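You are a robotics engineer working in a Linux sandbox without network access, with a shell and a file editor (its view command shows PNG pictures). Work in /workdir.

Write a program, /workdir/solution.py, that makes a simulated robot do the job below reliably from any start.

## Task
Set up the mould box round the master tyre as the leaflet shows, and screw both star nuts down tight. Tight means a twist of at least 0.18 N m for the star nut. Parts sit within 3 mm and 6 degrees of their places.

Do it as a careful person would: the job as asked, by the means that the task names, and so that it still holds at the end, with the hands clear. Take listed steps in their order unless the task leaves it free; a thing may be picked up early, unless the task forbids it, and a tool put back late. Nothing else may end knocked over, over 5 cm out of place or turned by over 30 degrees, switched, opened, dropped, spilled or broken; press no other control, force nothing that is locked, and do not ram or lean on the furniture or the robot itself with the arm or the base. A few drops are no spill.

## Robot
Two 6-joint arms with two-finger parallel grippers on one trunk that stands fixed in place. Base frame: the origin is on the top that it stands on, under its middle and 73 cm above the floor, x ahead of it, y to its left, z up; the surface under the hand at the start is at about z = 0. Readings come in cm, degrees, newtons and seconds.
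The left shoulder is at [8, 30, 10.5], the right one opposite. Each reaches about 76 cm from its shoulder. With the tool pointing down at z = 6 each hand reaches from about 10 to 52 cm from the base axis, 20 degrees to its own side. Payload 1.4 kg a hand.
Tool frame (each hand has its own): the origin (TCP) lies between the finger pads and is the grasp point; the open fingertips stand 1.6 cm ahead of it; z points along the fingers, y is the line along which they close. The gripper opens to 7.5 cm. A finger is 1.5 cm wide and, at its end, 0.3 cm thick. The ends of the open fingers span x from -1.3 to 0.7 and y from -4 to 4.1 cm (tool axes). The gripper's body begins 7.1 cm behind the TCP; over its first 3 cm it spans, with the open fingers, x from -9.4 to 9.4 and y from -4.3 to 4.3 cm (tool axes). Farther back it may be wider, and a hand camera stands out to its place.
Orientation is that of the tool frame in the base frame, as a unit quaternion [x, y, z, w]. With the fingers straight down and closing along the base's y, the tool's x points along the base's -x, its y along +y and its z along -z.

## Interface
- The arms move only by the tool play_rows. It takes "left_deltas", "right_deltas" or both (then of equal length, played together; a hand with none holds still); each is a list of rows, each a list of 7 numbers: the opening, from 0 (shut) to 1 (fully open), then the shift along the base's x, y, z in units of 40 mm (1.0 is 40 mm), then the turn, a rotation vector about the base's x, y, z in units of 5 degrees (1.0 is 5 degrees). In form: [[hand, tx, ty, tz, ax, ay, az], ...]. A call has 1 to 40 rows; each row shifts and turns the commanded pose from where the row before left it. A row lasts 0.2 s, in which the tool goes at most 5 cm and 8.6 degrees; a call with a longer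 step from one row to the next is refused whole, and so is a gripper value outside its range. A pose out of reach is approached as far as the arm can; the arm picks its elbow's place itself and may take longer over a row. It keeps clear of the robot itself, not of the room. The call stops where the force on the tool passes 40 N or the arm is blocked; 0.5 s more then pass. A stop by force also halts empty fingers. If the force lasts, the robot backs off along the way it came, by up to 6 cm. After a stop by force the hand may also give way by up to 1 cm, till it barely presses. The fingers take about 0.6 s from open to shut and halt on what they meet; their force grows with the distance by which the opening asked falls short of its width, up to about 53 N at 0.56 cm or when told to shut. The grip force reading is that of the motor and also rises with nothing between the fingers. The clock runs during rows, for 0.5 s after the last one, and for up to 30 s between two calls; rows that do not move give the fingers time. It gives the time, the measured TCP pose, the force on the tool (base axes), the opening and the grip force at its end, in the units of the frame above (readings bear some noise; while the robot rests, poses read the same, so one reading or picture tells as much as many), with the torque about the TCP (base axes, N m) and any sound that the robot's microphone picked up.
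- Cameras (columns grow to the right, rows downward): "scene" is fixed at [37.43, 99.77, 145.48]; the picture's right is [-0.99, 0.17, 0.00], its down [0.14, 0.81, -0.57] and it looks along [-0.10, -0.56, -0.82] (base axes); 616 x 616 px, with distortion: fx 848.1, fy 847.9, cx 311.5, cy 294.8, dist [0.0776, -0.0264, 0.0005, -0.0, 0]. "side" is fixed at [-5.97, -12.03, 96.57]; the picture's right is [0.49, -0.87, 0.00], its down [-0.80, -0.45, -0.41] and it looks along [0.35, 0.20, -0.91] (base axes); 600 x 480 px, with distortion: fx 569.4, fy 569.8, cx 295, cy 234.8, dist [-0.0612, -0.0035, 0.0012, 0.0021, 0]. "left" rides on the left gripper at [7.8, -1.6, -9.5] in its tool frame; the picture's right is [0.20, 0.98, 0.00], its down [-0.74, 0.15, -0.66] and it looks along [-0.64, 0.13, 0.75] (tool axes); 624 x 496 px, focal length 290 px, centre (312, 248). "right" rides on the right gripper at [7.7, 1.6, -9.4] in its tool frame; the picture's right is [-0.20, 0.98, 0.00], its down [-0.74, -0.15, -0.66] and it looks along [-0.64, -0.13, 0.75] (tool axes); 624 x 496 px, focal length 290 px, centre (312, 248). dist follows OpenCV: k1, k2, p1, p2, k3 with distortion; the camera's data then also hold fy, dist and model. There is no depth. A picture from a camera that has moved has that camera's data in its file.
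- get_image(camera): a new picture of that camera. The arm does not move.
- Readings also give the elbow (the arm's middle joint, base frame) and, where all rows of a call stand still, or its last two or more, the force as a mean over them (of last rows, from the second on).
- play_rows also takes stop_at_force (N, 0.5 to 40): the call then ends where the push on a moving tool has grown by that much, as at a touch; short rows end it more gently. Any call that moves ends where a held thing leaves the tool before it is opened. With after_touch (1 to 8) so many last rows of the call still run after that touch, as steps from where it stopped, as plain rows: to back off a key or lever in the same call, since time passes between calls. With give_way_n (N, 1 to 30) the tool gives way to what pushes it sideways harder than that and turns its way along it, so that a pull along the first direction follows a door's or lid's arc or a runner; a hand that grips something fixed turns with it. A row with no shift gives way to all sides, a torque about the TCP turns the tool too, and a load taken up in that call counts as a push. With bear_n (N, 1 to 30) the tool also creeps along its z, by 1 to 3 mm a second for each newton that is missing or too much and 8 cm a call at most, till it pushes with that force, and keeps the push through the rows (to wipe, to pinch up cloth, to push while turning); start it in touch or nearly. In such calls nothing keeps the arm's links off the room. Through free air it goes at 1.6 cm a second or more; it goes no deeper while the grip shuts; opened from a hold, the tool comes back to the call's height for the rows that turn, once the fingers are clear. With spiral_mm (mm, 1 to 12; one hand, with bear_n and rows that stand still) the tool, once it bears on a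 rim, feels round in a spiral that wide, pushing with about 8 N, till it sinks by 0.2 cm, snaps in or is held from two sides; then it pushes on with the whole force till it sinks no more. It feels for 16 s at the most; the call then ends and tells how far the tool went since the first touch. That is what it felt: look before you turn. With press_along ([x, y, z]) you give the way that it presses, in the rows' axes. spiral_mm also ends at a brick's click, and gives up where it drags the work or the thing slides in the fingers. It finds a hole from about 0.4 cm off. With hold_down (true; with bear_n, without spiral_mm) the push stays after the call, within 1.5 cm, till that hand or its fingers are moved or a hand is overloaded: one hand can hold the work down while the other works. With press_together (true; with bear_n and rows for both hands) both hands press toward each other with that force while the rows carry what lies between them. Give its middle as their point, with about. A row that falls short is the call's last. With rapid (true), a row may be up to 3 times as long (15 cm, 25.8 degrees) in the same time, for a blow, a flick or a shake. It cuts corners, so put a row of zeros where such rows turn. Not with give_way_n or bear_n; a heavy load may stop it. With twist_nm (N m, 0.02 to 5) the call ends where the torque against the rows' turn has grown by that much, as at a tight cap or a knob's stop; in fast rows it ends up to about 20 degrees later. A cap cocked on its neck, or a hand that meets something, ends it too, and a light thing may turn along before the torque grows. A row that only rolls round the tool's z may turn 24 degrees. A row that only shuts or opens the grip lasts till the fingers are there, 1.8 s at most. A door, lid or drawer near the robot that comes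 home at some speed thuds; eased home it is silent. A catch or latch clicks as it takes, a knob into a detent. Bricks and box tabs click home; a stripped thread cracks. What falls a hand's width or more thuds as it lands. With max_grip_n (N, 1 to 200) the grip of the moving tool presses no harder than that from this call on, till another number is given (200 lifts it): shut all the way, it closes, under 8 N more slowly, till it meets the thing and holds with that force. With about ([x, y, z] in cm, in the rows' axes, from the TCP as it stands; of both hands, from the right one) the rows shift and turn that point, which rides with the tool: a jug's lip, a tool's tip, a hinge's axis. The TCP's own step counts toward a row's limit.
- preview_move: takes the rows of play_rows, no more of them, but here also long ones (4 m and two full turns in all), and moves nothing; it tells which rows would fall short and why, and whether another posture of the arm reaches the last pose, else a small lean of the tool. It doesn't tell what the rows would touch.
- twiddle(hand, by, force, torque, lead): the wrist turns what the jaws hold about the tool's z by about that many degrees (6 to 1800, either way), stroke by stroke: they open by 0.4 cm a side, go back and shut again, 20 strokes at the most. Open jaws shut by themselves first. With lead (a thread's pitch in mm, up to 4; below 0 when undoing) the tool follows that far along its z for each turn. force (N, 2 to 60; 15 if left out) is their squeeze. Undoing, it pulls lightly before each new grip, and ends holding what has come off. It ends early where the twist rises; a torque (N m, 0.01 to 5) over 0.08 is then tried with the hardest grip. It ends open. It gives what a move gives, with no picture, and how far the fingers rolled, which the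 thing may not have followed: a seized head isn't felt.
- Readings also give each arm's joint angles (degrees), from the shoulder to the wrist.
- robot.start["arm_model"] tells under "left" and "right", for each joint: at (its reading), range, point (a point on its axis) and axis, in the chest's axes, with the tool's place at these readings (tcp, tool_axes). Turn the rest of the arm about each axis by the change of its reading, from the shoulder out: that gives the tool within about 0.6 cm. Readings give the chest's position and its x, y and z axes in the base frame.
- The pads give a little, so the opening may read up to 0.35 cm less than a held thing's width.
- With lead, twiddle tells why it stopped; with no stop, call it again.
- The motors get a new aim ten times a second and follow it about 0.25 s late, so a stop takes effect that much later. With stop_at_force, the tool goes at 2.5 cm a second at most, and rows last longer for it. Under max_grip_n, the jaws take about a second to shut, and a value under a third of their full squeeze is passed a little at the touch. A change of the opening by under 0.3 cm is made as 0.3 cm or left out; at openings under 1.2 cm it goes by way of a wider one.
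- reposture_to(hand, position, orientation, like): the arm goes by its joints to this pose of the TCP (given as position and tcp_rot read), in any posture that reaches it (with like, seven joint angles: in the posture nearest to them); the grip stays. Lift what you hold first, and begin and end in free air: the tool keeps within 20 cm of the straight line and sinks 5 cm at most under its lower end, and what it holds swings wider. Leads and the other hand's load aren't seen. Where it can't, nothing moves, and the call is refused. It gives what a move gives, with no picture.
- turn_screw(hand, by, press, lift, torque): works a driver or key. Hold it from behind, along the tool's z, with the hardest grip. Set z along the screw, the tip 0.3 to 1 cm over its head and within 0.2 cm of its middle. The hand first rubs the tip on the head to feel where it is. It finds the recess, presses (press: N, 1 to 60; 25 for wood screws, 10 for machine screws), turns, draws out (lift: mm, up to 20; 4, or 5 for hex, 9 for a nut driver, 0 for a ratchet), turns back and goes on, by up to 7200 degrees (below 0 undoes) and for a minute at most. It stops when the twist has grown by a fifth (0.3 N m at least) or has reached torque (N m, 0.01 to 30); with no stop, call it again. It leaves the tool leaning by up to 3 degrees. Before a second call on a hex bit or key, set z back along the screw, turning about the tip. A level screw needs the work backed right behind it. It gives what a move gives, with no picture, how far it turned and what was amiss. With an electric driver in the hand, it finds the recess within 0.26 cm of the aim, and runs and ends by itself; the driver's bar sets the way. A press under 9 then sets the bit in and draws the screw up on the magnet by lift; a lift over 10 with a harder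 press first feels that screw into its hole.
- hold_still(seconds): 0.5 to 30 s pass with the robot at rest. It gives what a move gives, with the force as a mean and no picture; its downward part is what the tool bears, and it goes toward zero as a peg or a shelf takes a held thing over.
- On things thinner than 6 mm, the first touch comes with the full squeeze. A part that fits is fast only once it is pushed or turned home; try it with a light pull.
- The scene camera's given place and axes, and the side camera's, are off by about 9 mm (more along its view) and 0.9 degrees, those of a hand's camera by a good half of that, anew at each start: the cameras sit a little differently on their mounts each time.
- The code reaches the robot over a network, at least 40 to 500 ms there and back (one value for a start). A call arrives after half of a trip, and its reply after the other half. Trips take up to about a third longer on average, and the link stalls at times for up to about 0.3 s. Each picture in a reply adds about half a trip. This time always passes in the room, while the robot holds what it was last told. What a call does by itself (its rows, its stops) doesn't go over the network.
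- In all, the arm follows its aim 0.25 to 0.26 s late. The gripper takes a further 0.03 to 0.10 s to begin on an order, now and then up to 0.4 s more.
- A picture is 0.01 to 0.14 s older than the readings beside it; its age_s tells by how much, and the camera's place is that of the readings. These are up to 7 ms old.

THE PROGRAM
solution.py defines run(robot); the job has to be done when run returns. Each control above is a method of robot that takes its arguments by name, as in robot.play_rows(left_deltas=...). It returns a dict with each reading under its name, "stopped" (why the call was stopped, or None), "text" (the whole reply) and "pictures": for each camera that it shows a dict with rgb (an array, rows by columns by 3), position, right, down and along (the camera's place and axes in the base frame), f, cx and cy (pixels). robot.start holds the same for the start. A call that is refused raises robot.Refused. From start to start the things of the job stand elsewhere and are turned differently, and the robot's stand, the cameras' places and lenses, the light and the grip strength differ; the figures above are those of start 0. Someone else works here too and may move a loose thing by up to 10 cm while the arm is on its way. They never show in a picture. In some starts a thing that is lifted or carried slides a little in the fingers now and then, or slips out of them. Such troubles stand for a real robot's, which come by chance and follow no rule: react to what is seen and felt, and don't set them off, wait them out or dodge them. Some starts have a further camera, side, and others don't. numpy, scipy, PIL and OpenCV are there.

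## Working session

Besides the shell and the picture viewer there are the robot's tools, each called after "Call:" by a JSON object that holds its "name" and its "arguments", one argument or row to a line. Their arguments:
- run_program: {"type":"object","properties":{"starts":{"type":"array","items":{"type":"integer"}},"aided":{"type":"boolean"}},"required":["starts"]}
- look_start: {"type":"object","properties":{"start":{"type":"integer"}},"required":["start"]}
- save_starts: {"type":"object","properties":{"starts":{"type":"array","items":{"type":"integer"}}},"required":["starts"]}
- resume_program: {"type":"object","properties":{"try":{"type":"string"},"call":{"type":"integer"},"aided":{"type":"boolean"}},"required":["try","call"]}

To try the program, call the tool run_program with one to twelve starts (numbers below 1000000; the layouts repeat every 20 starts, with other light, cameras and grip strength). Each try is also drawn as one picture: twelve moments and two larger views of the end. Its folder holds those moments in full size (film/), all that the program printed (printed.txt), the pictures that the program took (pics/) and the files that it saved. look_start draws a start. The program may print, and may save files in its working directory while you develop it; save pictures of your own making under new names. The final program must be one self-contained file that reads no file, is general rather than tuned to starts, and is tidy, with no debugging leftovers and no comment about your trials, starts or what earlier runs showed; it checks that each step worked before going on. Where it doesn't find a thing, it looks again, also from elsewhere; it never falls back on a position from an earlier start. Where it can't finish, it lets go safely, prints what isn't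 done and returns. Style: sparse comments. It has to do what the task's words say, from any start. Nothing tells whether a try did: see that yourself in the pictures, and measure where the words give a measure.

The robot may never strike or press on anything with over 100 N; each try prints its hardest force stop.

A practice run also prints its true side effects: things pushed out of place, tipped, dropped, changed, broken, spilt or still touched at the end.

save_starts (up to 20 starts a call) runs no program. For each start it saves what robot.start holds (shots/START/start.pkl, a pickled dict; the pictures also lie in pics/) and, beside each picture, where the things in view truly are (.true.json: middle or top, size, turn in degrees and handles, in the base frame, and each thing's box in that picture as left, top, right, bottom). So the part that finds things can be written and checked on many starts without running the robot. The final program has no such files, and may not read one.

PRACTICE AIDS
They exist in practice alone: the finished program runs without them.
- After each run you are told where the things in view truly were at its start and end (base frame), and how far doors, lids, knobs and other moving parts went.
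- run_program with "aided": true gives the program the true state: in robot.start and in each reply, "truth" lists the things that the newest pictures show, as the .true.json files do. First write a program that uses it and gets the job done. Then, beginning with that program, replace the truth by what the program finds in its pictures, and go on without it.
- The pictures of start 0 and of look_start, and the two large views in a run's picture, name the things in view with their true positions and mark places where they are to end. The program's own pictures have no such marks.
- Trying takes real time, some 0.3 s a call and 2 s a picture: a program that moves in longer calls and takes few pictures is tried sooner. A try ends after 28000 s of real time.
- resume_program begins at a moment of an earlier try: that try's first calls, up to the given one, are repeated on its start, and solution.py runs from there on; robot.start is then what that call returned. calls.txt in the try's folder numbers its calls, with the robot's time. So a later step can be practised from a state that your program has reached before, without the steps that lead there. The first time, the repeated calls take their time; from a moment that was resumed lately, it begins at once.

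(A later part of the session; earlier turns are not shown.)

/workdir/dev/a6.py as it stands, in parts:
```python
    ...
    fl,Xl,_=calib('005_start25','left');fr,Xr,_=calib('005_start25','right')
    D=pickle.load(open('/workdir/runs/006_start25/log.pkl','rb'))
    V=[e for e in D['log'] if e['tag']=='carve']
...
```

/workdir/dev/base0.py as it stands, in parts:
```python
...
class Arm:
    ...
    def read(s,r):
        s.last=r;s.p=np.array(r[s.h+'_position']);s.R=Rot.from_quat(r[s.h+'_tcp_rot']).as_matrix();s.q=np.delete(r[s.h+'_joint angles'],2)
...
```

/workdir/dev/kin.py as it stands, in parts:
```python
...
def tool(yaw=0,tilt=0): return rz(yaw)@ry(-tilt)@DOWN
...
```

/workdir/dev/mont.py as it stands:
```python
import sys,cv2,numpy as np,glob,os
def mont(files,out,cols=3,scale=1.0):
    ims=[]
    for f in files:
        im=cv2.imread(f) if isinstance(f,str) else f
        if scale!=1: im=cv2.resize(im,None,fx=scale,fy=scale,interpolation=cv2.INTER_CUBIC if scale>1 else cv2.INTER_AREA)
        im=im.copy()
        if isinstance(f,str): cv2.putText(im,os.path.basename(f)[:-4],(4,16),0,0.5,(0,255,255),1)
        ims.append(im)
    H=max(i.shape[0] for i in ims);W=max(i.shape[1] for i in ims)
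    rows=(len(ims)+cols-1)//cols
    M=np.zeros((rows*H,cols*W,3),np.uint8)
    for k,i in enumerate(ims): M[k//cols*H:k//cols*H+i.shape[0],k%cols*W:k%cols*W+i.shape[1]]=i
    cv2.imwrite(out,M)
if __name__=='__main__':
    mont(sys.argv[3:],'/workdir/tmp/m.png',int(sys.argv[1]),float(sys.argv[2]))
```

Call:
{"name": "run_program", "arguments": {
  "starts": [25,37,26],
  "aided": true
}}

```text
start 25: the program ran to its end; ended at 288 s after 158 calls; force stops 0; side effects: none; picture: runs/007_start25/film.png
truly, at the start (base frame, cm): master tyre middle [23.3, 0.8, 1.8], turned 48.0 degrees; long mould wall middle [38.7, 27.3, 3.3], turned -90.0 degrees; short mould wall middle [38.7, -25.2, 3.3], turned -90.0 degrees; long mould wall middle [45.2, 27.3, 3.3], turned -90.0 degrees; short mould wall middle [45.2, -25.2, 3.3], turned -90.0 degrees; pouring bar middle [37.3, -13.2, 3.1], turned 34.0 degrees; star nut middle [27.9, -32.2, 1.7], turned -170.0 degrees; star nut middle [51.9, -28.0, 1.7], turned -124.0 degrees; mould base plate middle [36.2, 5.3, 4.9], turned -90.0 degrees; mould project board middle [36.2, 5.3, 1.4], turned -90.0 degrees; yellow resin bottle middle [67.7, -37.7, 6.3], turned -98.0 degrees; teal resin bottle middle [64.7, -47.2, 6.3], turned -118.0 degrees; mould leaflet middle [62.2, 5.3, 13.3], turned -90.0 degrees; silicone tub middle [64.7, 54.3, 5.0], turned -76.0 degrees
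truly, at the end (base frame, cm): master tyre middle [23.3, 0.8, 1.8], turned 48.0 degrees; long mould wall middle [38.7, 27.3, 3.3], turned -90.0 degrees; short mould wall middle [38.7, -25.2, 3.3], turned -90.0 degrees; long mould wall middle [45.2, 27.3, 3.3], turned -90.0 degrees; short mould wall middle [45.2, -25.2, 3.3], turned -90.0 degrees; pouring bar middle [37.3, -13.2, 3.1], turned 34.0 degrees; star nut middle [27.9, -32.2, 1.7], turned -170.0 degrees; star nut middle [51.9, -28.0, 1.7], turned -124.0 degrees; mould base plate middle [36.2, 5.3, 4.9], turned -90.0 degrees; mould project board middle [36.2, 5.3, 1.4], turned -90.0 degrees; mould leaflet middle [62.2, 5.3, 13.3], turned -90.0 degrees; yellow resin bottle middle [67.7, -37.7, 6.3], turned -98.0 degrees; teal resin bottle middle [64.7, -47.2, 6.3], turned -118.0 degrees
no left [30, 10, 13]
no left [30, 10, 13]
no left [30, 10, 13]
no left [21.3819733  -0.17746895 13.47167655]
no right [ 39.72371949 -13.62210465  15.55147053]

start 37: the program ran to its end; ended at 177 s after 100 calls; force stops 0; side effects: none; picture: runs/007_start37/film.png
truly, at the start (base frame, cm): master tyre middle [27.2, 21.6, 1.8], turned -134.0 degrees; long mould wall middle [33.7, 27.3, 3.3], turned -90.0 degrees; short mould wall middle [33.7, -25.2, 3.3], turned -90.0 degrees; long mould wall middle [40.2, 27.3, 3.3], turned -90.0 degrees; short mould wall middle [40.2, -25.2, 3.3], turned -90.0 degrees; pouring bar middle [29.1, -12.0, 2.9], turned 172.0 degrees; star nut middle [51.5, -18.7, 0.8], turned -3.0 degrees; star nut middle [21.0, -24.2, 1.7], turned -109.0 degrees; yellow resin bottle middle [62.7, -37.7, 6.3], turned -98.0 degrees; teal resin bottle middle [59.7, -47.2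, 6.3], turned -118.0 degrees; mould project board middle [31.2, 5.3, 1.4], turned -90.0 degrees; mould base plate middle [31.2, 5.3, 4.9], turned -90.0 degrees; mould leaflet middle [57.4, 6.7, 13.3], turned -89.0 degrees; silicone tub middle [59.7, 54.3, 5.0], turned -76.0 degrees
truly, at the end (base frame, cm): master tyre middle [29.2, 30.3, 1.8], turned -138.0 degrees; long mould wall middle [33.7, 27.3, 3.3], turned -90.0 degrees; short mould wall middle [33.7, -25.2, 3.3], turned -90.0 degrees; long mould wall middle [40.2, 27.3, 3.3], turned -90.0 degrees; short mould wall middle [40.2, -25.2, 3.3], turned -90.0 degrees; pouring bar middle [29.1, -12.0, 2.9], turned 172.0 degrees; star nut middle [51.5, -18.7, 0.8], turned -3.0 degrees; star nut middle [21.0, -24.2, 1.7], turned -109.0 degrees; mould base plate middle [31.2, 5.3, 4.9], turned -90.0 degrees; mould project board middle [31.2, 5.3, 1.4], turned -90.0 degrees; mould leaflet middle [57.5, 6.7, 13.3], turned -89.0 degrees; yellow resin bottle middle [62.7, -37.7, 6.3], turned -98.0 degrees; teal resin bottle middle [59.7, -47.2, 6.3], turned -118.0 degrees; silicone tub middle [59.7, 54.3, 5.0], turned -76.0 degrees
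no right [ 31.52371949 -12.42210465  15.35147053]
no right [ 53.92371949 -19.12210465  13.25147053]
no right [ 52.85439396 -17.44630812  11.73481918]
no right [ 51.8232658  -19.44562714  12.72643882]
short right [ 51.24 -19.08   8.84] [ 50.78476069 -19.24609363   7.91955461]
short right [ 50.26 -19.38  10.49] [ 50.78476069 -19.24609363  11.91955461]

start 26: the program ran to its end; ended at 162 s after 92 calls; force stops 0; side effects: none; picture: runs/007_start26/film.png
truly, at the start (base frame, cm): master tyre middle [23.0, 18.6, 1.8], turned 74.0 degrees; long mould wall middle [38.7, 37.3, 3.3], turned -90.0 degrees; short mould wall middle [38.7, -15.2, 3.3], turned -90.0 degrees; long mould wall middle [45.2, 37.3, 3.3], turned -90.0 degrees; short mould wall middle [45.2, -15.2, 3.3], turned -90.0 degrees; pouring bar middle [31.8, -2.5, 2.8], turned 171.0 degrees; star nut middle [47.4, -24.4, 1.2], turned 175.0 degrees; star nut middle [24.8, -24.4, 0.8], turned 41.0 degrees; mould base plate middle [36.2, 15.3, 4.9], turned -90.0 degrees; mould project board middle [36.2, 15.3, 1.4], turned -90.0 degrees; mould leaflet middle [62.8, 15.6, 13.3], turned -89.0 degrees; teal resin bottle middle [64.7, -37.2, 6.3], turned -118.0 degrees; yellow resin bottle middle [67.7, -27.7, 6.3], turned -98.0 degrees; silicone tub middle [64.7, 64.3, 5.0], turned -76.0 degrees
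truly, at the end (base frame, cm): master tyre middle [23.0, 18.6, 1.8], turned 74.0 degrees; long mould wall middle [38.7, 37.3, 3.3], turned -90.0 degrees; short mould wall middle [38.7, -15.2, 3.3], turned -90.0 degrees; long mould wall middle [45.2, 37.3, 3.3], turned -90.0 degrees; short mould wall middle [45.2, -15.2, 3.3], turned -90.0 degrees; pouring bar middle [31.8, -2.5, 2.8], turned 171.0 degrees; star nut middle [47.4, -24.4, 1.2], turned 175.0 degrees; star nut middle [24.8, -24.4, 0.8], turned 41.0 degrees; mould base plate middle [36.2, 15.3, 4.9], turned -90.0 degrees; mould project board middle [36.2, 15.3, 1.4], turned -90.0 degrees; mould leaflet middle [62.8, 15.6, 13.3], turned -89.0 degrees; teal resin bottle middle [64.7, -37.2, 6.3], turned -118.0 degrees; yellow resin bottle middle [67.7, -27.7, 6.3], turned -98.0 degrees
no left [34.22371949 -2.07789535 15.25147053]
no left [33.15439396 -3.75369188 13.73481918]
no left [32.03166836 -4.33097135 13.73481918]
no left [32.1232658  -1.75437286 14.72643882]
no left [29.8819733  -3.47746895 14.47167655]
no right [ 49.82371949 -24.82210465  13.65147053]
```

```bash
cd /workdir/dev; sed -i 's/006_start25/007_start25/; s/loss=.soft_l1.);x=r.x/loss="cauchy");x=r.x/' a6.py; python3 a6.py; python3 - <<'E'
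import pickle,cv2,numpy as np
from mont import mont
from ed import *
ims=[]
for n in ('007_start37','007_start26','007_start25'):
    D=pickle.load(open(f'../runs/{n}/log.pkl','rb'))
    for e in D['log']:
        if (e['tag']=='star nut' and (e['p'][0]>42 or n[-2:]=='25')) or (e['tag']=='master tyre' and n[-2:]=='25'):
            a=e['rgb'][60:190,250:380,::-1].astype(float)
            ims.append(np.clip((a/np.median(a))**0.7*150,0,255).astype(np.uint8))
print(len(ims))
mont(ims[:21],'../tmp/m2.png',7,2.2)
E
```

```text
left [-0.52 -0.17  1.2   2.45 -1.3   2.47  0.49  0.09  0.08  0.29 -0.03 -0.19  1.45  0.38 -0.33  0.42 -0.52 -0.09] [1.16 7.13 3.69 5.48 2.74 1.  ]
right [-0.39  0.33 -0.01 -1.22 -2.07 -0.51 -0.06 -0.22 -0.15 -0.07 -0.37 -0.24 -0.41 -0.27 -0.31 -0.71 -0.56 -0.34] [0.6  0.87 0.53 0.61 0.49 1.1 ]
1.8 
1.3  y+ x[-0.6,0.3] y[3.8,4.2] y- x[-0.6,0.4] y[-3.9,-3.7]
0.8  y+ x[-1.2,0.4] y[3.8,4.3] y- x[-1.1,0.5] y[-4.1,-3.8]
0.3  y+ x[-1.7,0.4] y[3.7,4.4] y- x[-1.5,0.5] y[-4.1,-3.8]
-0.2  y+ x[-2.3,0.4] y[3.8,4.5] y- x[-2.0,0.5] y[-4.2,-3.8]
-0.7  y+ x[-2.7,0.4] y[3.8,4.7] y- x[-2.5,0.5] y[-4.4,-3.8]
-1.2  y+ x[-3.2,0.5] y[3.6,4.8] y- x[-3.0,0.6] y[-4.5,-3.6]
-1.7  y+ x[-3.6,0.5] y[3.7,5.1] y- x[-3.6,0.7] y[-4.8,-3.7]
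-2.2  y+ x[-4.1,0.5] y[3.6,5.3] y- x[-4.1,0.7] y[-5.0,-3.8]
-2.7  y+ x[-4.5,0.6] y[3.8,5.4] y- x[-4.6,0.9] y[-5.3,-3.8]
-3.2  y+ x[-5.1,0.6] y[3.8,5.6] y- x[-5.2,0.9] y[-5.4,-3.8]
-3.7  y+ x[-5.8,0.6] y[3.5,5.8] y- x[-5.7,0.8] y[-5.6,-3.8]
-4.2  y+ x[-6.5,0.6] y[3.8,6.0] y- x[-6.6,0.9] y[-5.9,-3.7]
-4.7  y+ x[-7.5,0.6] y[3.8,6.4] y- x[-7.5,1.0] y[-6.0,-3.7]
-5.2  y+ x[-9.1,0.7] y[3.4,6.5] y- x[-9.0,1.2] y[-6.2,-3.7]
-5.7  y+ x[-9.4,0.6] y[3.3,6.7] y- x[-9.4,1.2] y[-6.3,-3.7]
-6.2  y+ x[-9.3,0.6] y[3.6,6.6] y- x[-9.4,1.2] y[-6.3,-4.1]
-6.7  y+ x[-6.9,0.7] y[1.1,6.6] y- x[-9.5,-1.6] y[-6.3,-1.0]
-7.2  y+ x[-9.5,0.6] y[1.1,4.4] y- x[-9.6,0.4] y[-5.1,-1.0]
-8.0  y+ x[-9.6,0.6] y[1.1,4.4] y- x[-9.4,0.6] y[-4.3,-1.0]
-9.0  y+ x[-9.4,-1.8] y[1.1,3.2] y- x[-9.2,-1.3] y[-3.2,-1.0]
-10.0  y+ x[-9.3,-1.9] y[1.1,2.8] y- x[-9.2,-1.8] y[-2.8,-1.0] cam x[7.7,9.3] y[-2.9,-0.5]
-11.0  y+ x[-8.7,-1.8] y[1.1,2.9] y- x[-7.0,-1.2] y[-2.7,-1.0] cam x[4.2,10.1] y[-3.1,-0.1]
-12.0  y+ x[-6.9,-0.1] y[1.1,2.8] y- x[-6.7,4.0] y[-2.7,-1.0] cam x[4.1,9.2] y[-2.5,-0.3]
-13.0  y+ x[-7.0,1.2] y[1.1,2.9] y- x[-6.9,-1.4] y[-2.7,-1.0]
-14.0  y+ x[-7.0,-1.9] y[1.1,2.9] y- x[-6.9,-1.4] y[-2.7,-1.0]
-15.0  y+ x[-9.4,-1.7] y[1.1,3.3] y- x[-11.4,-1.3] y[-2.8,-1.0]
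-16.0  y+ x[-12.3,-1.7] y[1.1,5.0] y- x[-11.4,-1.0] y[-3.1,-1.0]
-17.0  y+ x[-13.0,-1.6] y[1.1,6.9] y- x[-12.3,-0.9] y[-3.6,-1.0]
-18.0  y+ x[-13.0,-1.7] y[1.1,7.7] y- x[-12.4,-1.2] y[-3.6,-1.0]
21
```

View /workdir/tmp/m.png

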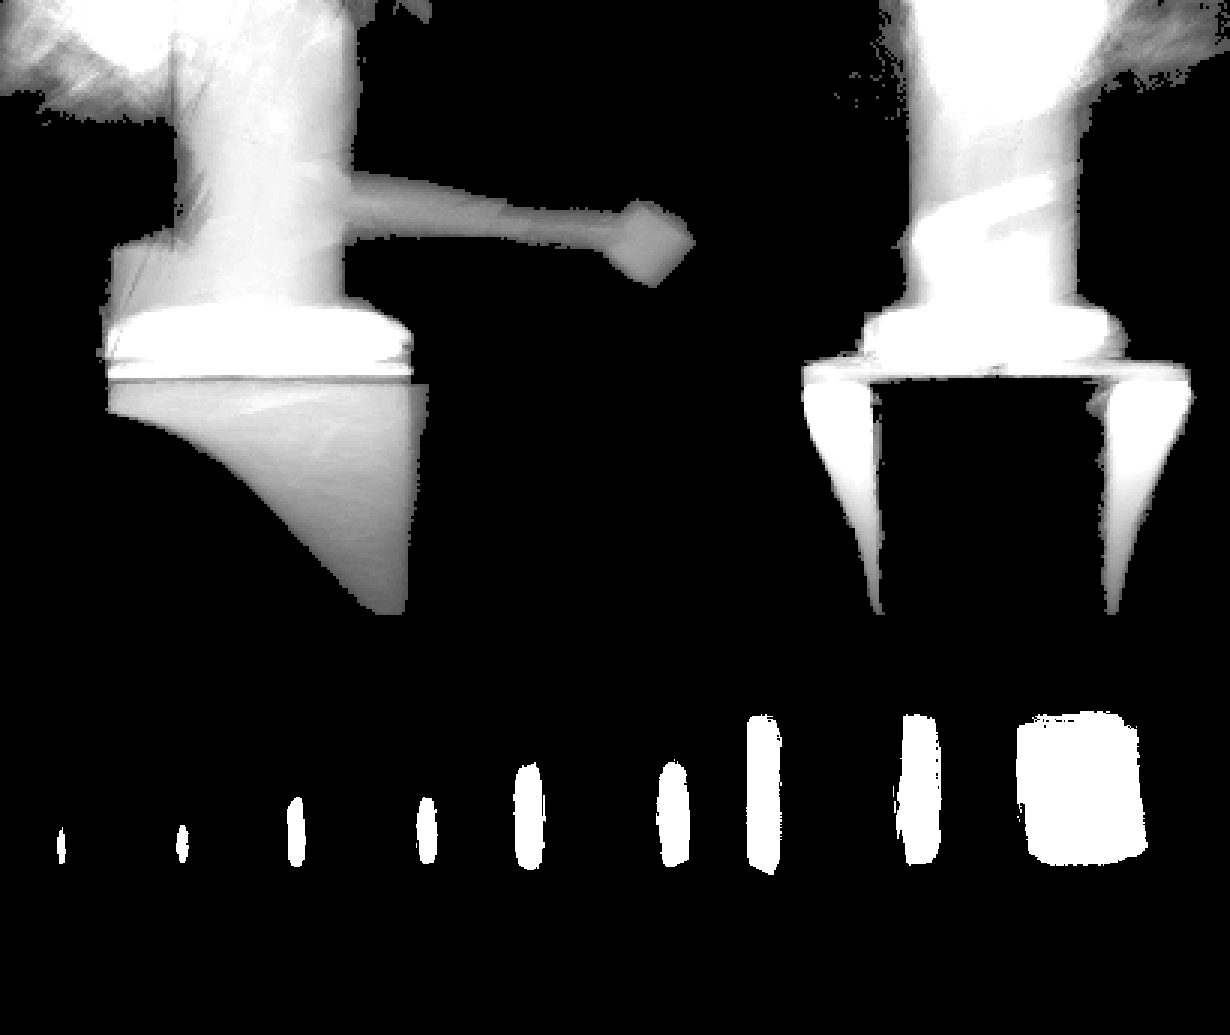

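View /workdir/tmp/m2.png

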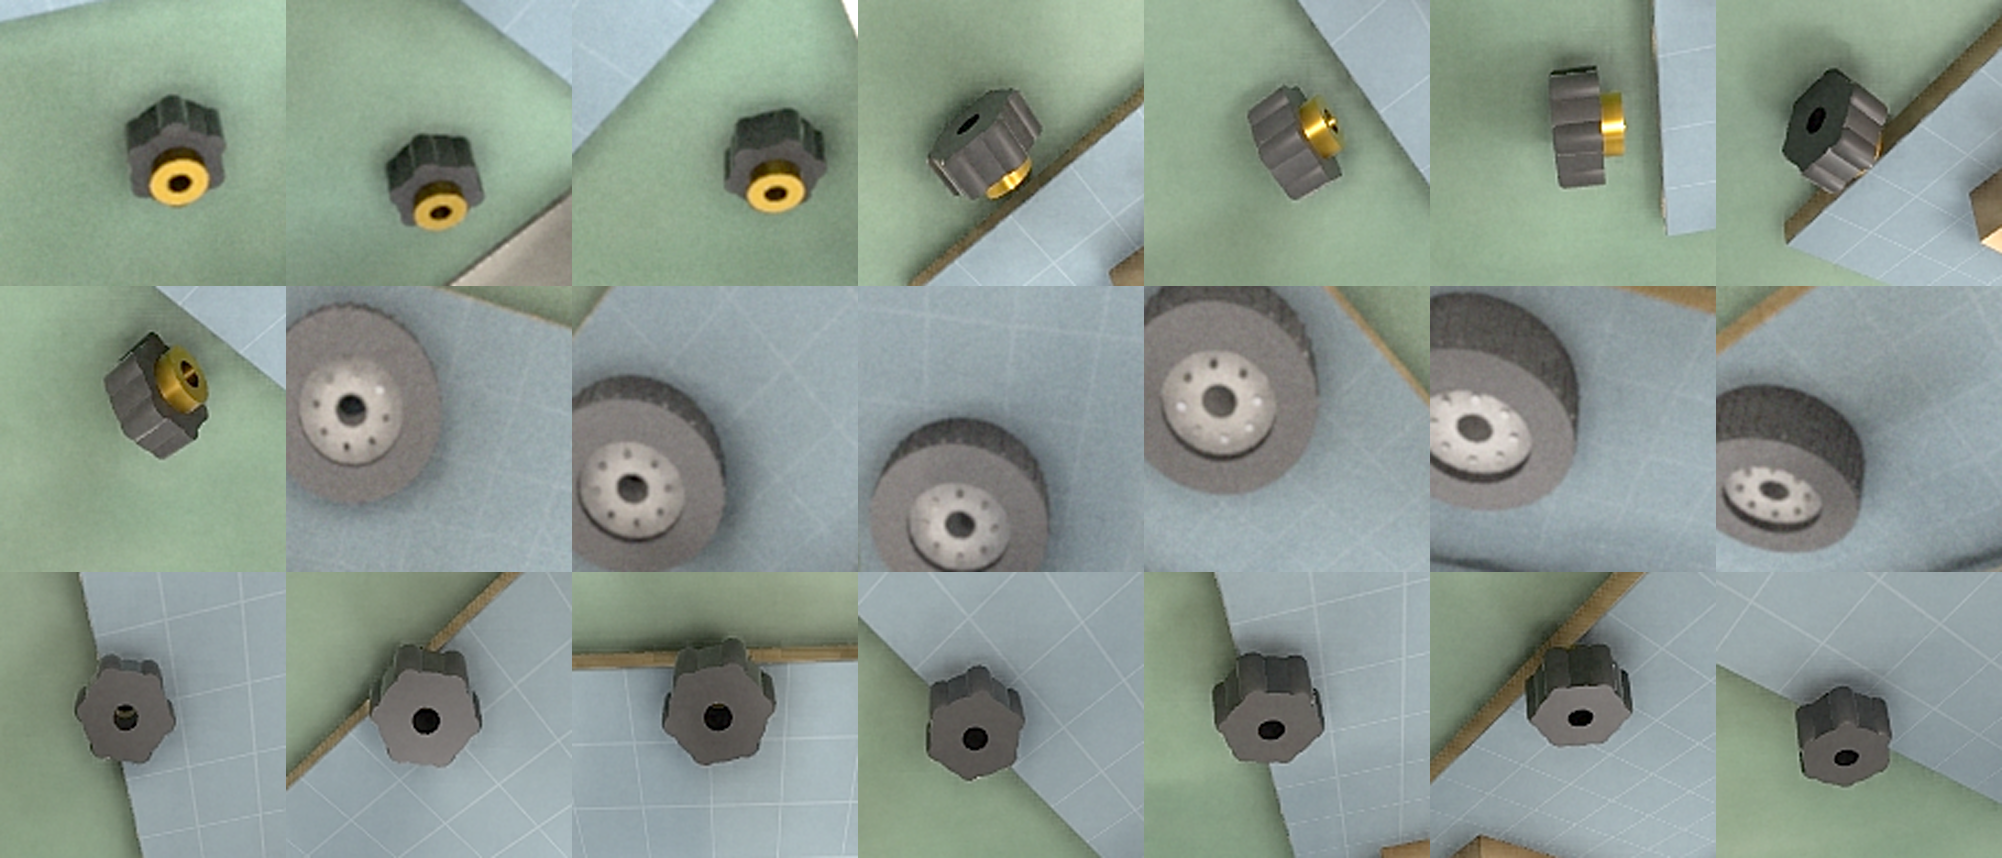

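```bash
mkdir -p /workdir/src; cd /workdir/src; cat > 10_geo.py <<'E'
"""Builds the mould box round the master tyre and screws both star nuts down.

Lengths are in cm. Poses are 4 x 4 matrices in the board's frame: its origin lies on the
table under the middle of the base plate, and y runs along the plate toward the long walls.
The hand cameras find that frame in every picture, which also calibrates the arms.
"""
import itertools

import cv2
import numpy as np
from scipy.spatial import ConvexHull
from scipy.spatial.transform import Rotation


class Trouble(Exception):
    """A step did not work."""


# ---------------------------------------------------------------- poses

def frame(rot=np.eye(3), at=(0, 0, 0)):
    pose = np.eye(4)
    pose[:3, :3], pose[:3, 3] = rot, at
    return pose


def shift(x=0.0, y=0.0, z=0.0):
    return frame(at=(x, y, z))


def turn(axis, degrees):
    i, j = {'x': (1, 2), 'y': (2, 0), 'z': (0, 1)}[axis]
    c, s = np.cos(np.radians(degrees)), np.sin(np.radians(degrees))
    pose = np.eye(4)
    pose[i, i], pose[i, j], pose[j, i], pose[j, j] = c, -s, s, c
    return pose


def inv(pose):
    return frame(pose[:3, :3].T, -pose[:3, :3].T @ pose[:3, 3])


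def nudge(step):
    """The pose for a shift (cm) and a rotation vector (degrees)."""
    return frame(cv2.Rodrigues(np.radians(np.asarray(step[3:], float)))[0], step[:3])


def offset(pose):
    return np.r_[pose[:3, 3], Rotation.from_matrix(pose[:3, :3]).as_rotvec(degrees=True)]


def apart(a, b):
    """Distance and angle between two poses."""
    step = offset(inv(a) @ b)
    return np.linalg.norm(step[:3]), np.linalg.norm(step[3:])


def blend(a, b, share):
    return a @ nudge(offset(inv(a) @ b) * share)


def carry(pose, points):
    return np.asarray(points) @ pose[:3, :3].T + pose[:3, 3]


def unit(v):
    return v / (np.linalg.norm(v, axis=-1, keepdims=True) + 1e-12)


def spread(*sigmas):
    return np.diag(np.square(np.array(sigmas, float)))


DOWN = turn('y', 180)


def pointing(yaw, lean):
    """Fingers down, turned by yaw and leaning away from the hand's camera."""
    return turn('z', yaw) @ turn('y', -lean) @ DOWN


# ---------------------------------------------------------------- kinematics

JOINT_LOW = np.array([-148.0, -88, 20, -88, 2, -118])
JOINT_HIGH = np.array([173.0, 118, 175, 88, 178, 118])
UPPER_ARM, FOREARM, WRIST, HAND = 26.4, (24.5, 0, 6.0), 7.4, (-4.4, 0, -16.63)


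def links(side, q):
    """Frames of shoulder, elbow, wrist, hand joint and tool; side is 1 (left) or -1."""
    shoulder = shift(6, 30 * side, 10.5) @ turn('z', -side * q[0]) @ shift(2) @ turn('y', q[1])
    elbow = shoulder @ shift(z=UPPER_ARM) @ turn('y', q[2] - 90)
    wrist = elbow @ shift(*FOREARM) @ turn('y', q[3] - 90)
    hand = wrist @ shift(z=-WRIST) @ turn('x', side * (q[4] - 90))
    return shoulder, elbow, wrist, hand, hand @ turn('z', side * q[5]) @ shift(*HAND) @ DOWN


def solve_joints(side, tool):
    rot = tool[:3, :3] @ DOWN[:3, :3]
    hand = tool[:3, 3] - rot @ HAND - (6, 30 * side, 10.5)
    heading = np.degrees(np.arctan2(hand[1], hand[0]))
    rot = turn('z', -heading)[:3, :3] @ rot
    pitch = np.arctan2(rot[0, 2], rot[2, 2])
    ahead = np.hypot(hand[0], hand[1]) - 2 + WRIST * np.sin(pitch)
    up = hand[2] + WRIST * np.cos(pitch)
    a, b, c = UPPER_ARM, np.linalg.norm(FOREARM), np.hypot(ahead, up)
    if not 5 < c < a + b:
        return None
    shoulder = np.arctan2(ahead, up) - np.arccos((a * a + c * c - b * b) / (2 * a * c))
    elbow = np.pi - np.arccos((a * a + b * b - c * c) / (2 * a * b)) + np.arctan2(FOREARM[2], FOREARM[0])
    bend = np.degrees([shoulder, elbow, pitch - shoulder - elbow + np.pi])
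    sway = np.degrees(np.arcsin(np.clip(-rot[1, 2], -1, 1)))
    roll = np.degrees(np.arctan2(rot[1, 0], rot[1, 1]))
    return np.r_[-side * heading, bend, 90 + side * sway, side * roll]


def joint_room(q):
    return -90.0 if q is None else float(min((q - JOINT_LOW).min(), (JOINT_HIGH - q).min()))


E
cat > 20_shapes.py <<'E'
# ---------------------------------------------------------------- shapes

def box(half_x, half_y, low, high, x=0.0, y=0.0):
    return np.array(list(itertools.product((x - half_x, x + half_x), (y - half_y, y + half_y), (low, high))))


def ring(radius, z, x=0.0, y=0.0, count=24):
    a = 2 * np.pi * np.arange(count) / count
    radius = radius * 2 / (1 + np.cos(np.pi / count))
    return np.c_[x + radius * np.cos(a), y + radius * np.sin(a), np.full(count, z)]


def rod(radius, low, high, x=0.0, y=0.0, count=24):
    return np.r_[ring(radius, low, x, y, count), ring(radius, high, x, y, count)]


def along(a, b, step):
    count = max(1, round(np.linalg.norm(b - a) / step))
    return np.c_[a + np.outer((np.arange(count) + 0.5) / count, b - a), np.tile(unit(b - a), (count, 1))]


PLAIN, TONED, RULED = 0, 1, 2


def outline(corners, step, kind=PLAIN, facing=1):
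    """Marks round a level polygon: point, direction, surface normal, outward direction, kind."""
    marks = np.vstack([along(a, b, step) for a, b in zip(corners, np.roll(corners, -1, 0))])
    normal = np.tile((0.0, 0, facing), (len(marks), 1))
    return np.c_[marks, normal, np.cross(marks[:, 3:], (0, 0, 1)), np.full(len(marks), kind)]


def oblong(half_x, half_y, z, x=0.0, y=0.0):
    return box(half_x, half_y, z, z, x, y)[[0, 4, 6, 2]]


class Shape:
    """Convex blocks with marks on their faces.

    The edges of the drawn blocks are looked for in pictures, the solid ones only hide and
    obstruct. tone is the change of colour on crossing the outline inward.
    """

    def __init__(self, drawn=(), solid=(), marks=(), tone=None, step=0.2, grain=0.6):
        hulls = [ConvexHull(block) for block in (*drawn, *solid)]
        faces = [np.unique(hull.equations.round(5), axis=0) for hull in hulls]
        self.blocks = [hull.points[hull.vertices] for hull in hulls]
        self.planes = np.vstack(faces)
        self.starts = np.cumsum([0] + [len(f) for f in faces[:-1]])
        self.marks = np.vstack([np.zeros((0, 13)), *marks])
        self.tone = None if tone is None else unit(np.array(tone, np.float32))
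        edges = np.vstack([np.zeros((0, 12)), *(self._edges(hull, step) for hull in hulls[:len(drawn)])])
        wedge = 0.01 * unit(edges[:, 6:9] - edges[:, 9:12])
        bare = np.minimum(self.depth(edges[:, :3] + wedge), self.depth(edges[:, :3] - wedge)) > 1e-5
        self.edges = edges[bare]
        points = np.vstack([*self.blocks, *(self._edges(hull, grain)[:, :3] for hull in hulls)])
        self.points = points[np.unique(np.round(points * 3 / grain), axis=0, return_index=True)[1]]
        self.middle = (points.min(0) + points.max(0)) / 2
        self.radius = np.linalg.norm(points - self.middle, axis=1).max()

    @staticmethod
    def _edges(hull, step):
        rows, normals = [], hull.equations[:, :3]
        for i, corners in enumerate(hull.simplices):
            for k, j in enumerate(hull.neighbors[i]):
                if j > i and normals[i] @ normals[j] < 0.9999:
                    line = along(*hull.points[np.delete(corners, k)], step)
                    rows.append(np.c_[line, np.tile(np.r_[normals[i], normals[j]], (len(line), 1))])
        return np.vstack(rows)

    def depth(self, points):
        """How far points lie outside, at the least; below zero inside."""
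        heights = points @ self.planes[:, :3].T + self.planes[:, 3]
        return np.maximum.reduceat(heights, self.starts, axis=1).min(1, initial=np.inf)

    def first_hit(self, eye, points, pad=0.0):
        """Where the rays from the eye meet the shape, as a share of the way to the points."""
        slope = (points - eye) @ self.planes[:, :3].T
        with np.errstate(divide='ignore', invalid='ignore'):
            share = (pad - self.planes[:, 3] - self.planes[:, :3] @ eye) / slope
        enter = np.maximum.reduceat(np.where(slope < 0, share, -np.inf), self.starts, axis=1)
        leave = np.minimum.reduceat(np.where(slope >= 0, share, np.inf), self.starts, axis=1)
        return np.where((enter < leave) & (enter > 0), enter, np.inf).min(1, initial=np.inf)

    def seen_from(self, eye):
        """Visible edges as rows of point, direction, outward direction and kind."""
        point, first, second = self.edges[:, :3], self.edges[:, 6:9], self.edges[:, 9:12]
        sight = unit(eye - point)
        a, b = (first * sight).sum(1), (second * sight).sum(1)
        rim = (a > 0) != (b > 0)
        crease = (np.minimum(a, b) > 0.12) & ((first * second).sum(1) < 0.5)
        edges = np.c_[self.edges[:, :6], unit(first + second), rim * (self.tone is not None)][rim | crease]
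        marks = self.marks[(unit(eye - self.marks[:, :3]) * self.marks[:, 6:9]).sum(1) > 0.2]
        hit = self.first_hit(eye, edges[:, :3] + 0.04 * edges[:, 6:9])
        edges[hit < np.inf, 9] = PLAIN
        clear = self.first_hit(eye, marks[:, :3] + 0.02 * marks[:, 6:9]) > 0.998
        return np.r_[edges[hit > 0.998], np.delete(marks[clear], (6, 7, 8), 1)]


def gap(these, those, enough=4.0):
    """The least distance between two lists of (shape, pose), up to enough."""
    least = enough
    for (a, at_a), (b, at_b) in itertools.product(these, those):
        b_in_a = inv(at_a) @ at_b
        if np.linalg.norm(carry(b_in_a, b.middle) - a.middle) < a.radius + b.radius + least:
            for one, other, move in ((a, b, b_in_a), (b, a, inv(b_in_a))):
                points = carry(move, other.points)
                near = np.linalg.norm(points - one.middle, axis=1) < one.radius + max(least, 0)
                if near.any():
                    least = min(least, one.depth(points[near]).min())
    return least


E
cat > 25_models.py <<'E'
# ---------------------------------------------------------------- the things of the job

MAT_TOP, PLATE_TOP, STUD_TOP, STUD_Y = 0.9, 2.7, 8.8, 7.2
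GROOVE_X, GROOVE_Y, GROOVE_FLOOR = 3.7, 5.3, 1.7
RACK_X, RACK_SLOTS, LONG_RACK_Y, SHORT_RACK_Y = 5.75, (2.5, 9.0), 22.0, -30.5
WALL_HEIGHT = 4.8
COLLAR_TOP, PIN_TOP = 3.5, 4.9


def make_board():
    lines = [np.r_[x, y, MAT_TOP, direction, 0, 0, 1, 0, 0, 0, RULED]
             for i in range(-7, 8) for j in range(-18, 19)
             for x, y, direction in ((2 * i, 2 * j + 1, (0, 1, 0)), (2 * i + 1, 2 * j, (1, 0, 0)))]
    racks = [(5.26, 7.01, RACK_X, LONG_RACK_Y), (5.26, 4.76, RACK_X, SHORT_RACK_Y)]
    return Shape(
        drawn=[rod(0.29, PLATE_TOP, STUD_TOP - 0.1, y=y, count=12) for y in (STUD_Y, -STUD_Y)],
        solid=[box(5.8, 8.8, MAT_TOP, PLATE_TOP), rod(0.3, PLATE_TOP, PIN_TOP, count=8),
               rod(0.8, PLATE_TOP, COLLAR_TOP, count=8),
               *(box(a, b, MAT_TOP, PLATE_TOP, x, y) for a, b, x, y in racks),
               *(box(0.4, 1.7, MAT_TOP, 1.8, x, -18.5) for x in (0.5, 9.5))],
        marks=[outline(oblong(5.81, 8.81, PLATE_TOP), 0.35, TONED),
               outline(oblong(GROOVE_X + 0.335, GROOVE_Y + 0.335, PLATE_TOP), 0.45),
               outline(oblong(GROOVE_X - 0.335, GROOVE_Y - 0.335, PLATE_TOP), 0.45),
               *(outline(oblong(a, b, PLATE_TOP, x, y), 0.8) for a, b, x, y in racks),
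               outline(oblong(16, 38, MAT_TOP), 1.5), lines],
        tone=(0.8, 0.5, 0.3), step=0.4)


def make_nut(core=1.1, lobe=0.3, reach=1.06, hub=0.7, waist=-0.3, bore=0.3):
    lobes = [rod(lobe, waist, 0.8, *corner[:2], count=12) for corner in unit(ring(1, 0, count=6)) * reach]
    return Shape(drawn=[rod(core, waist, 0.8), *lobes], solid=[rod(hub, -0.8, waist, count=12)],
                 marks=[outline(ring(bore, 0.8, count=16), 1), outline(ring(bore, -0.8, count=12), 1, facing=-1),
                        outline(ring(hub, -0.8), 1, facing=-1)],
                 tone=(-0.4, -0.75, -0.5), step=0.15)


def make_tyre(radius=2.3, inner=1.3, hub=0.6, bore=0.34):
    return Shape(drawn=[rod(radius, -0.85, 0.85, count=48)],
                 marks=[outline(ring(r, z * up, count=n), 1, facing=up) for up in (1, -1)
                        for r, z, n in ((inner, 0.85, 32), (bore, hub, 16))],
                 tone=(-0.3, -0.75, -0.6), step=0.3)


def make_bar(thick=0.7, foot=0.9, rim=1.6, top=2.5, bore=0.38, lip=1.4):
    return Shape(drawn=[box(8.4, 1.9, 0, thick), np.r_[ring(foot, thick, count=32), ring(rim, top, count=32)]],
                 marks=[*(outline(ring(bore, thick, x, count=16), 1) for x in (STUD_Y, -STUD_Y)),
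                        outline(ring(lip, top), 1)],
                 tone=(-0.75, -0.3, 0.55), step=0.3)


FINGER_SECTIONS = np.array([(1.55, -0.55, 0.45, 0.25), (0.8, -1.1, 0.5, 0.35), (-0.4, -2.3, 0.52, 0.6),
                            (-1.6, -3.5, 0.56, 1.0), (-3.2, -5.1, 0.65, 1.7), (-4.7, -7.5, 1.1, 2.4),
                            (-5.3, -9.4, 1.2, 2.6), (-6.9, -9.4, 1.2, 2.7)])


def make_finger(side, sections=FINGER_SECTIONS):
    """Each section is a height, the span along x and the thickness."""
    cuts = [box((front - back) / 2, thick / 2, z, z, (front + back) / 2, side * thick / 2)
            for z, back, front, thick in sections]
    blocks = [np.r_[a, b] for a, b in zip(cuts, cuts[1:])]
    return Shape(drawn=blocks[:4], solid=blocks[4:], tone=(-1, -1, -1), step=0.12)


def make_palm(side):
    boom = np.r_[box(0.6, 0.6, -13, -11.5, -2), box(0.6, 0.6, -12, -10.6, 8, -1.6 * side)]
    return Shape(solid=[box(5.1, 4.4, -9, -6.3, -4.5), rod(3.0, -19, -9, -4.4, count=8),
                        box(1.5, 2.0, -11.2, -9, -8), boom, box(1.5, 1.5, -12.4, -9.55, 8.7, -1.7 * side)], grain=1.5)


def make_leaflet(depth=19.3, height=26.5, half=21.0):
    return Shape(drawn=[np.r_[box(depth / 2, half, 0, 0, depth / 2), box(0.1, half, height, height, depth)]],
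                 tone=(0.7, 0.4, 0.6), step=0.8, grain=2.0)


BOARD, NUT, TYRE, BAR, LEAFLET = make_board(), make_nut(), make_tyre(), make_bar(), make_leaflet()
LONG_WALL = Shape(drawn=[box(5.6, 0.3, 0, WALL_HEIGHT)], step=0.15, grain=0.4)
SHORT_WALL = Shape(drawn=[box(3.35, 0.3, 0, WALL_HEIGHT)], tone=(0.4, -0.4, -0.8), step=0.15, grain=0.4)
GROUND = Shape(solid=[box(16, 38, -1, MAT_TOP), box(70, 90, -5, 0)], grain=3.0)
FINGERS = {side: make_finger(side) for side in (1, -1)}
PALMS = {side: make_palm(side) for side in (1, -1)}


def gripper(side, tool, width):
    return [(FINGERS[s], tool @ shift(y=s * width / 2)) for s in (1, -1)] + [(PALMS[side], tool)]


E
cat > 30_vision.py <<'E'
# ---------------------------------------------------------------- seeing

class Shot:
    """A picture, the camera's pose and the parts of the robot that block the view."""

    def __init__(self, picture, camera, blockers):
        self.rgb = np.asarray(picture['rgb'])
        self.focal, self.centre = picture['f'], np.array([picture['cx'], picture['cy']]) - 0.5
        self.size = np.array(self.rgb.shape[1::-1])
        self.camera, self.blockers = camera, blockers
        level = np.median(self.rgb[:self.size[1] // 2, :, 1]) + 5
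        self.image = cv2.GaussianBlur(self.rgb.astype(np.float32) * np.float32(100 / level), (0, 0), 0.7)

    def project(self, points):
        local = carry(inv(self.camera), points)
        return local[..., :2] / np.maximum(local[..., 2:], 0.3) * self.focal + self.centre

    def inside(self, pixels, border=3):
        return ((pixels > border) & (pixels < self.size - 1 - border)).all(-1)

    def sample(self, pixels, image=None):
        pixels = pixels.astype(np.float32)
        return cv2.remap(self.image if image is None else image, pixels[..., 0], pixels[..., 1],
                         cv2.INTER_LINEAR, borderMode=cv2.BORDER_REPLICATE)

    def unhidden(self, points, things, pad=0.08):
        clear, eye = np.ones(len(points), bool), self.camera[:3, 3]
        for shape, pose in things:
            back = inv(pose)
            start, ends = carry(back, eye), carry(back, points)
            rays = unit(ends - start)
            aside = np.linalg.norm(np.cross(rays, shape.middle - start), axis=1)
            near = clear & (aside < shape.radius + pad)
            if near.any():
                clear[near] = shape.first_hit(start, ends[near] - 2.5 * pad * rays[near], pad) > 1
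        return clear

    def cover(self, things, grow=3):
        """The pixels that the things take up."""
        mask = np.zeros(self.rgb.shape[:2], np.uint8)
        for shape, pose in things:
            for block in shape.blocks:
                points = carry(pose, block)
                if carry(inv(self.camera), points)[:, 2].max() > 1:
                    pixels = np.clip(self.project(points), -9000, 9000).round().astype(np.int32)
                    cv2.fillConvexPoly(mask, cv2.convexHull(pixels), 1)
        return cv2.dilate(mask, np.ones((2 * grow + 1,) * 2, np.uint8)) > 0

    def edges(self, shape, pose, things):
        """The edges of the shape that show in this picture, in its own frame."""
        edges = shape.seen_from(carry(inv(pose), self.camera[:3, 3]))
        edges = edges[self.inside(self.project(carry(pose, edges[:, :3])))]
        return edges[self.unhidden(carry(pose, edges[:, :3]), [*things, *self.blockers])]

    def normals(self, edges, pose):
        points = carry(pose, edges[:, :3])
        pixels = self.project(points)
        run = unit(self.project(points + 0.01 * edges[:, 3:6] @ pose[:3, :3].T) - pixels)
        normal = run[:, ::-1] * (1, -1)
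        outward = self.project(points + 0.01 * edges[:, 6:9] @ pose[:3, :3].T) - pixels
        return pixels, normal * np.where((outward * normal).sum(1) < 0, -1, 1)[:, None]

    def match(self, edges, pose, tone, reach):
        """Searches across each edge; gives the pixel found, the normal and whether there was one."""
        pixels, normal = self.normals(edges, pose)
        steps = np.arange(-reach - 2.5, reach + 2.6, 0.5)
        lines = pixels[:, None] + steps[:, None] * normal[:, None]
        run = (normal[:, ::-1] * (1, -1))[:, None]
        colour = sum(self.sample(lines + k * run) for k in (-1.2, 0, 1.2)) / 3
        change = colour[:, 3:-5] - colour[:, 5:-3]
        strength = np.linalg.norm(change, axis=2)
        least = np.full(len(edges), 4.0)
        if tone is not None:
            strength[(edges[:, 9:] == TONED) & (change @ tone < 0.15 * strength)] = 0
        ruled = edges[:, 9] == RULED
        if ruled.any():
            grey = sum(self.sample(lines[ruled] + k * run[ruled]) for k in np.arange(-6, 6.1, 1.2)).mean(2) / 11
            strength[ruled] = (grey[:, 4:-4] - np.maximum(grey[:, 8:], grey[:, :-8])) * (np.ptp(grey, axis=1) < 18)[:, None]
            least[ruled] = 0.9 if reach < 5 else np.inf
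        a, b, c, steps = strength[:, :-2], strength[:, 1:-1], strength[:, 2:], steps[5:-5]
        merit = ((b > a) & (b >= c)) * np.sqrt(np.maximum(b, 0)) * np.exp(-0.6 * (steps / reach) ** 2)
        best = np.arange(len(edges)), merit.argmax(1)
        across = steps[best[1]] + 0.25 * (a[best] - c[best]) / np.minimum(a[best] - 2 * b[best] + c[best], -1e-6)
        return pixels + across[:, None] * normal, normal, (merit[best] > 0) & (b[best] > least)


class Fit:
    """Fits a shape's pose to pictures. Its doubt (6 x 6) is about the guess, in the pivot's axes."""

    def __init__(self, shape, guess, pivot, doubt, shots, things=()):
        self.shape, self.pivot, self.doubt, self.shots, self.things = shape, pivot, doubt, shots, things
        self.anchor = inv(pivot) @ guess

    def pose_at(self, step):
        return self.pivot @ nudge(step) @ self.anchor

    def scatter(self, count, blur, keep=4):
        """Tries many poses within the doubt and gives the steps whose outline suits best."""
        shot, random = self.shots[0], np.random.default_rng(len(self.shots[0].rgb) + count)
        guess = self.pose_at(np.zeros(6))
        edges = self.shape.seen_from(carry(inv(guess), shot.camera[:3, 3]))
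        toned = self.shape.tone is not None
        edges = edges[edges[:, 9] == (TONED if toned else PLAIN)]
        edges = edges[::max(1, len(edges) // 80)]
        points = carry(self.anchor, edges[:, :3])
        ahead = points + 0.02 * edges[:, 3:6] @ self.anchor[:3, :3].T
        pixels, normal = shot.normals(edges, guess)
        run = shot.project(carry(self.pivot, ahead)) - pixels
        sense = np.sign((run[:, ::-1] * (1, -1) * normal).sum(1))
        grey = shot.image @ (self.shape.tone if toned else np.float32((0.3, 0.5, 0.8)))
        free = ~shot.cover(shot.blockers)
        free[[0, -1]], free[:, [0, -1]] = False, False
        slopes = np.dstack([cv2.Sobel(grey, cv2.CV_32F, *d) * free for d in ((1, 0), (0, 1))]) / 8
        root = np.linalg.cholesky(self.doubt)
        steps = random.standard_normal((count, 6)) @ root.T
        for scale, width in ((0.25, blur), (0.1, blur / 1.6), (0, blur / 2.5)):
            field = cv2.GaussianBlur(slopes, (0, 0), width) * free[..., None] * np.float32(width / 5)
            merit = []
            for some in np.array_split(steps, len(steps) // 2000 + 1):
                rots = Rotation.from_rotvec(some[:, 3:], degrees=True).as_matrix().transpose(0, 2, 1)
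                here, there = (shot.project(carry(self.pivot, p @ rots + some[:, None, :3])) for p in (points, ahead))
                slope = (shot.sample(here, field) * unit(there - here)[..., ::-1] * (-1, 1)).sum(2) * sense
                merit.append(np.tanh(slope if toned else abs(slope)).mean(1))
            order = np.argsort(-np.concatenate(merit))
            if scale:
                steps = np.repeat(steps[order[:30]], 25, 0)
                steps = steps + scale * (300 / count) ** 0.2 * random.standard_normal(steps.shape) @ root.T
        chosen, outlines = [], []
        for step in steps[order[:300]]:
            pixels = shot.project(carry(self.pivot @ nudge(step), points))
            if len(chosen) < keep and all(abs(pixels - other).mean() > blur / 2 for other in outlines):
                chosen.append(step)
                outlines.append(pixels)
        return chosen

    def refine(self, step, reaches):
        """Gives the step, its doubt, the share of the outline that was found and how much was."""
        stiffness = np.linalg.inv(self.doubt)
        share, found, total = 0.0, 0, stiffness
        for turn_no, reach in enumerate(reaches):
            pose = self.pose_at(step)
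            if turn_no % 2 == 0:
                visible = [(shot, shot.edges(self.shape, pose, self.things)) for shot in self.shots]
            matches = [(shot, edges, *shot.match(edges, pose, self.shape.tone, reach))
                       for shot, edges in visible if len(edges)]
            if not matches:
                break
            good = np.concatenate([match[4] for match in matches])
            kinds = np.concatenate([match[1][:, 9] for match in matches])
            for scale in (reach / 2, reach / 3, reach / 4):
                slope, miss = (np.concatenate(part) for part in zip(*(self._misses(step, *m[:4]) for m in matches)))
                weight = good / (1 + (miss / scale) ** 2) ** 2 / (0.4 + scale) ** 2
                total = stiffness + slope.T @ (slope * weight[:, None])
                step = step - np.linalg.solve(total, stiffness @ step + slope.T @ (weight * miss))
            hits = good & (abs(miss) < 1.0)
            judged = kinds == (PLAIN if self.shape.tone is None else TONED)
            share, found = hits[judged].sum() / (judged.sum() + 3), int(hits.sum())
        return step, np.linalg.inv(total), share, found

    def _misses(self, step, shot, edges, pixels, normal):
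        arms = carry(self.anchor, edges[:, :3]) @ nudge(step)[:3, :3].T
        view = inv(shot.camera) @ self.pivot
        local = carry(view, arms + step[:3])
        flat = local[:, :2] / local[:, 2:]
        pull = np.c_[normal, -(normal * flat).sum(1)] * shot.focal / local[:, 2:] @ view[:3, :3]
        miss = ((flat * shot.focal + shot.centre - pixels) * normal).sum(1)
        return np.c_[pull, np.radians(np.cross(arms, pull))], miss

    def solve(self, count=0, blur=4.0, reaches=(5, 3.5, 2.5, 2, 1.5)):
        """With a count, that many poses are tried first."""
        starts = [np.zeros(6)] + (self.scatter(count, blur) if count else [])
        results = [self.refine(start, reaches) for start in starts]
        strain = [result[0] @ np.linalg.solve(self.doubt, result[0]) for result in results]
        best = np.argmax([result[3] * np.exp(-s / 200) for result, s in zip(results, strain)])
        self.step, self.left, self.share, self.found = results[best]
        self.pose, self.strain = self.pose_at(self.step), strain[best]
        return self


E
cat > /workdir/dev/lib.py <<'E'
import glob,sys,os,pickle
_src=''.join(open(f).read() for f in sorted(glob.glob('/workdir/src/*.py')))
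_name=f'/workdir/tmp/_all_{os.getpid()%7}.py'
open(_name,'w').write(_src)
exec(compile(_src,_name,'exec'))
np.set_printoptions(precision=2,suppress=True,linewidth=200)
sys.path.insert(0,'/workdir/dev')
from mont import mont
def overlay(shot,items,k=2,crop=None,gamma=True):
    a=shot.rgb[:,:,::-1].astype(float)
    if gamma: a=np.clip((a/np.median(a[:248]))**0.8*125,0,255)
    im=cv2.resize(a.astype(np.uint8),None,fx=k,fy=k,interpolation=cv2.INTER_CUBIC)
    for n,(shape,pose) in enumerate(items):
        e=shot.edges(shape,pose,[x for i,x in enumerate(items) if i!=n and x[0] is not GROUND])
        if not len(e): continue
        for p,kd in zip((shot.project(carry(pose,e[:,:3]))+0.5)*k-0.5,e[:,9]):
            cv2.circle(im,(int(round(p[0])),int(round(p[1]))),0 if k<3 else 1,[(0,255,255),(0,0,255),(255,255,255)][int(kd)],-1)
    if crop is not None:
        c=np.clip(shot.project(np.array(crop[0],float)),crop[1],shot.size-crop[1]).astype(int)
        im=im[(c[1]-crop[1])*k:(c[1]+crop[1])*k,(c[0]-crop[1])*k:(c[0]+crop[1])*k]
    return im
E
cd /workdir/dev; cat > f1.py <<'E'
from lib import *
import time
def nominal(side):
    al=unit(np.array([-0.64,0.13*side,0.75]))
    e=pickle.load(open('/workdir/shots/0/start.pkl','rb'))
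    Xs=[]
    for s in range(40):
        d=pickle.load(open(f'/workdir/shots/{s}/start.pkl','rb'));h='left' if side>0 else 'right';p=d['pictures'][h]
        T=frame(Rotation.from_quat(d[h+'_tcp_rot']).as_matrix(),d[h+'_position'])
        Xs.append(offset(inv(T)@frame(np.array([p['right'],p['down'],p['along']]).T,p['position'])))
    print(np.round(np.mean(Xs,0),3).tolist(),np.std(Xs,0)); return nudge(np.mean(Xs,0))
X={s:nominal(s) for s in(1,-1)}
groups=[]
for s in range(40):
    d=pickle.load(open(f'/workdir/shots/{s}/start.pkl','rb'))
    for side,h in((1,'left'),(-1,'right')): groups.append((side,[(Shot(d['pictures'][h],X[side],[]),d[h+'_gripper_width'])]))
for n in('005_start25','005_start3'):
    D=pickle.load(open(f'/workdir/runs/{n}/log.pkl','rb'))
    for side,h in((1,'left'),(-1,'right')): groups.append((side,[(Shot(e,X[side],[]),e['w']) for e in D['log'] if e['h']==h and e['tag']=='finger']))
def pair(sections,w):
    cuts={sd:[box((f-b)/2,t/2,z,z,(f+b)/2,sd*(t+w)/2) for z,b,f,t in sections] for sd in(1,-1)}
    bl={sd:[np.r_[a,b] for a,b in zip(c,c[1:])] for sd,c in cuts.items()}
    return Shape(drawn=bl[1][:4]+bl[-1][:4],solid=bl[1][4:]+bl[-1][4:],tone=(-1,-1,-1),step=0.12)
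if __name__=='__main__':
    sh=pair(FINGER_SECTIONS,7.49);ims=[];S=[]
    for side,g in groups:
        shot,w=g[0]
        f=Fit(sh,np.eye(4),X[side],spread(.3,.3,.3,.35,.35,.35),[shot]).solve(600)
        S.append(np.r_[f.step,f.share])
        if len(ims)<6: ims.append(overlay(shot,[(sh,f.pose)],3)[500:1000,450:1400])
    S=np.array(S);print(S[::2].mean(0),S[::2].std(0),S[1::2].mean(0),S[1::2].std(0),S[:,6].min())
    pickle.dump(S,open('/workdir/tmp/S.pkl','wb'))
    mont(ims,'/workdir/tmp/m.png',2)
E
time python3 f1.py
```

```text
[7.76, -1.626, -9.415, -34.376, -27.923, 74.707] [0.06 0.05 0.06 0.06 0.08 0.06]
[7.775, 1.615, -9.396, -29.458, -36.265, 96.805] [0.09 0.05 0.13 0.07 0.07 0.07]
[ 0.04  0.09 -0.15  0.06  0.   -0.03  0.45] [0.32 0.32 0.45 0.11 0.15 0.3  0.03] [ 0.02  0.   -0.17  0.06  0.01 -0.02  0.43] [0.29 0.35 0.4  0.12 0.13 0.23 0.04] 0.31797235023041476
real	0m8.841s
user	0m8.036s
sys	0m0.917s
```

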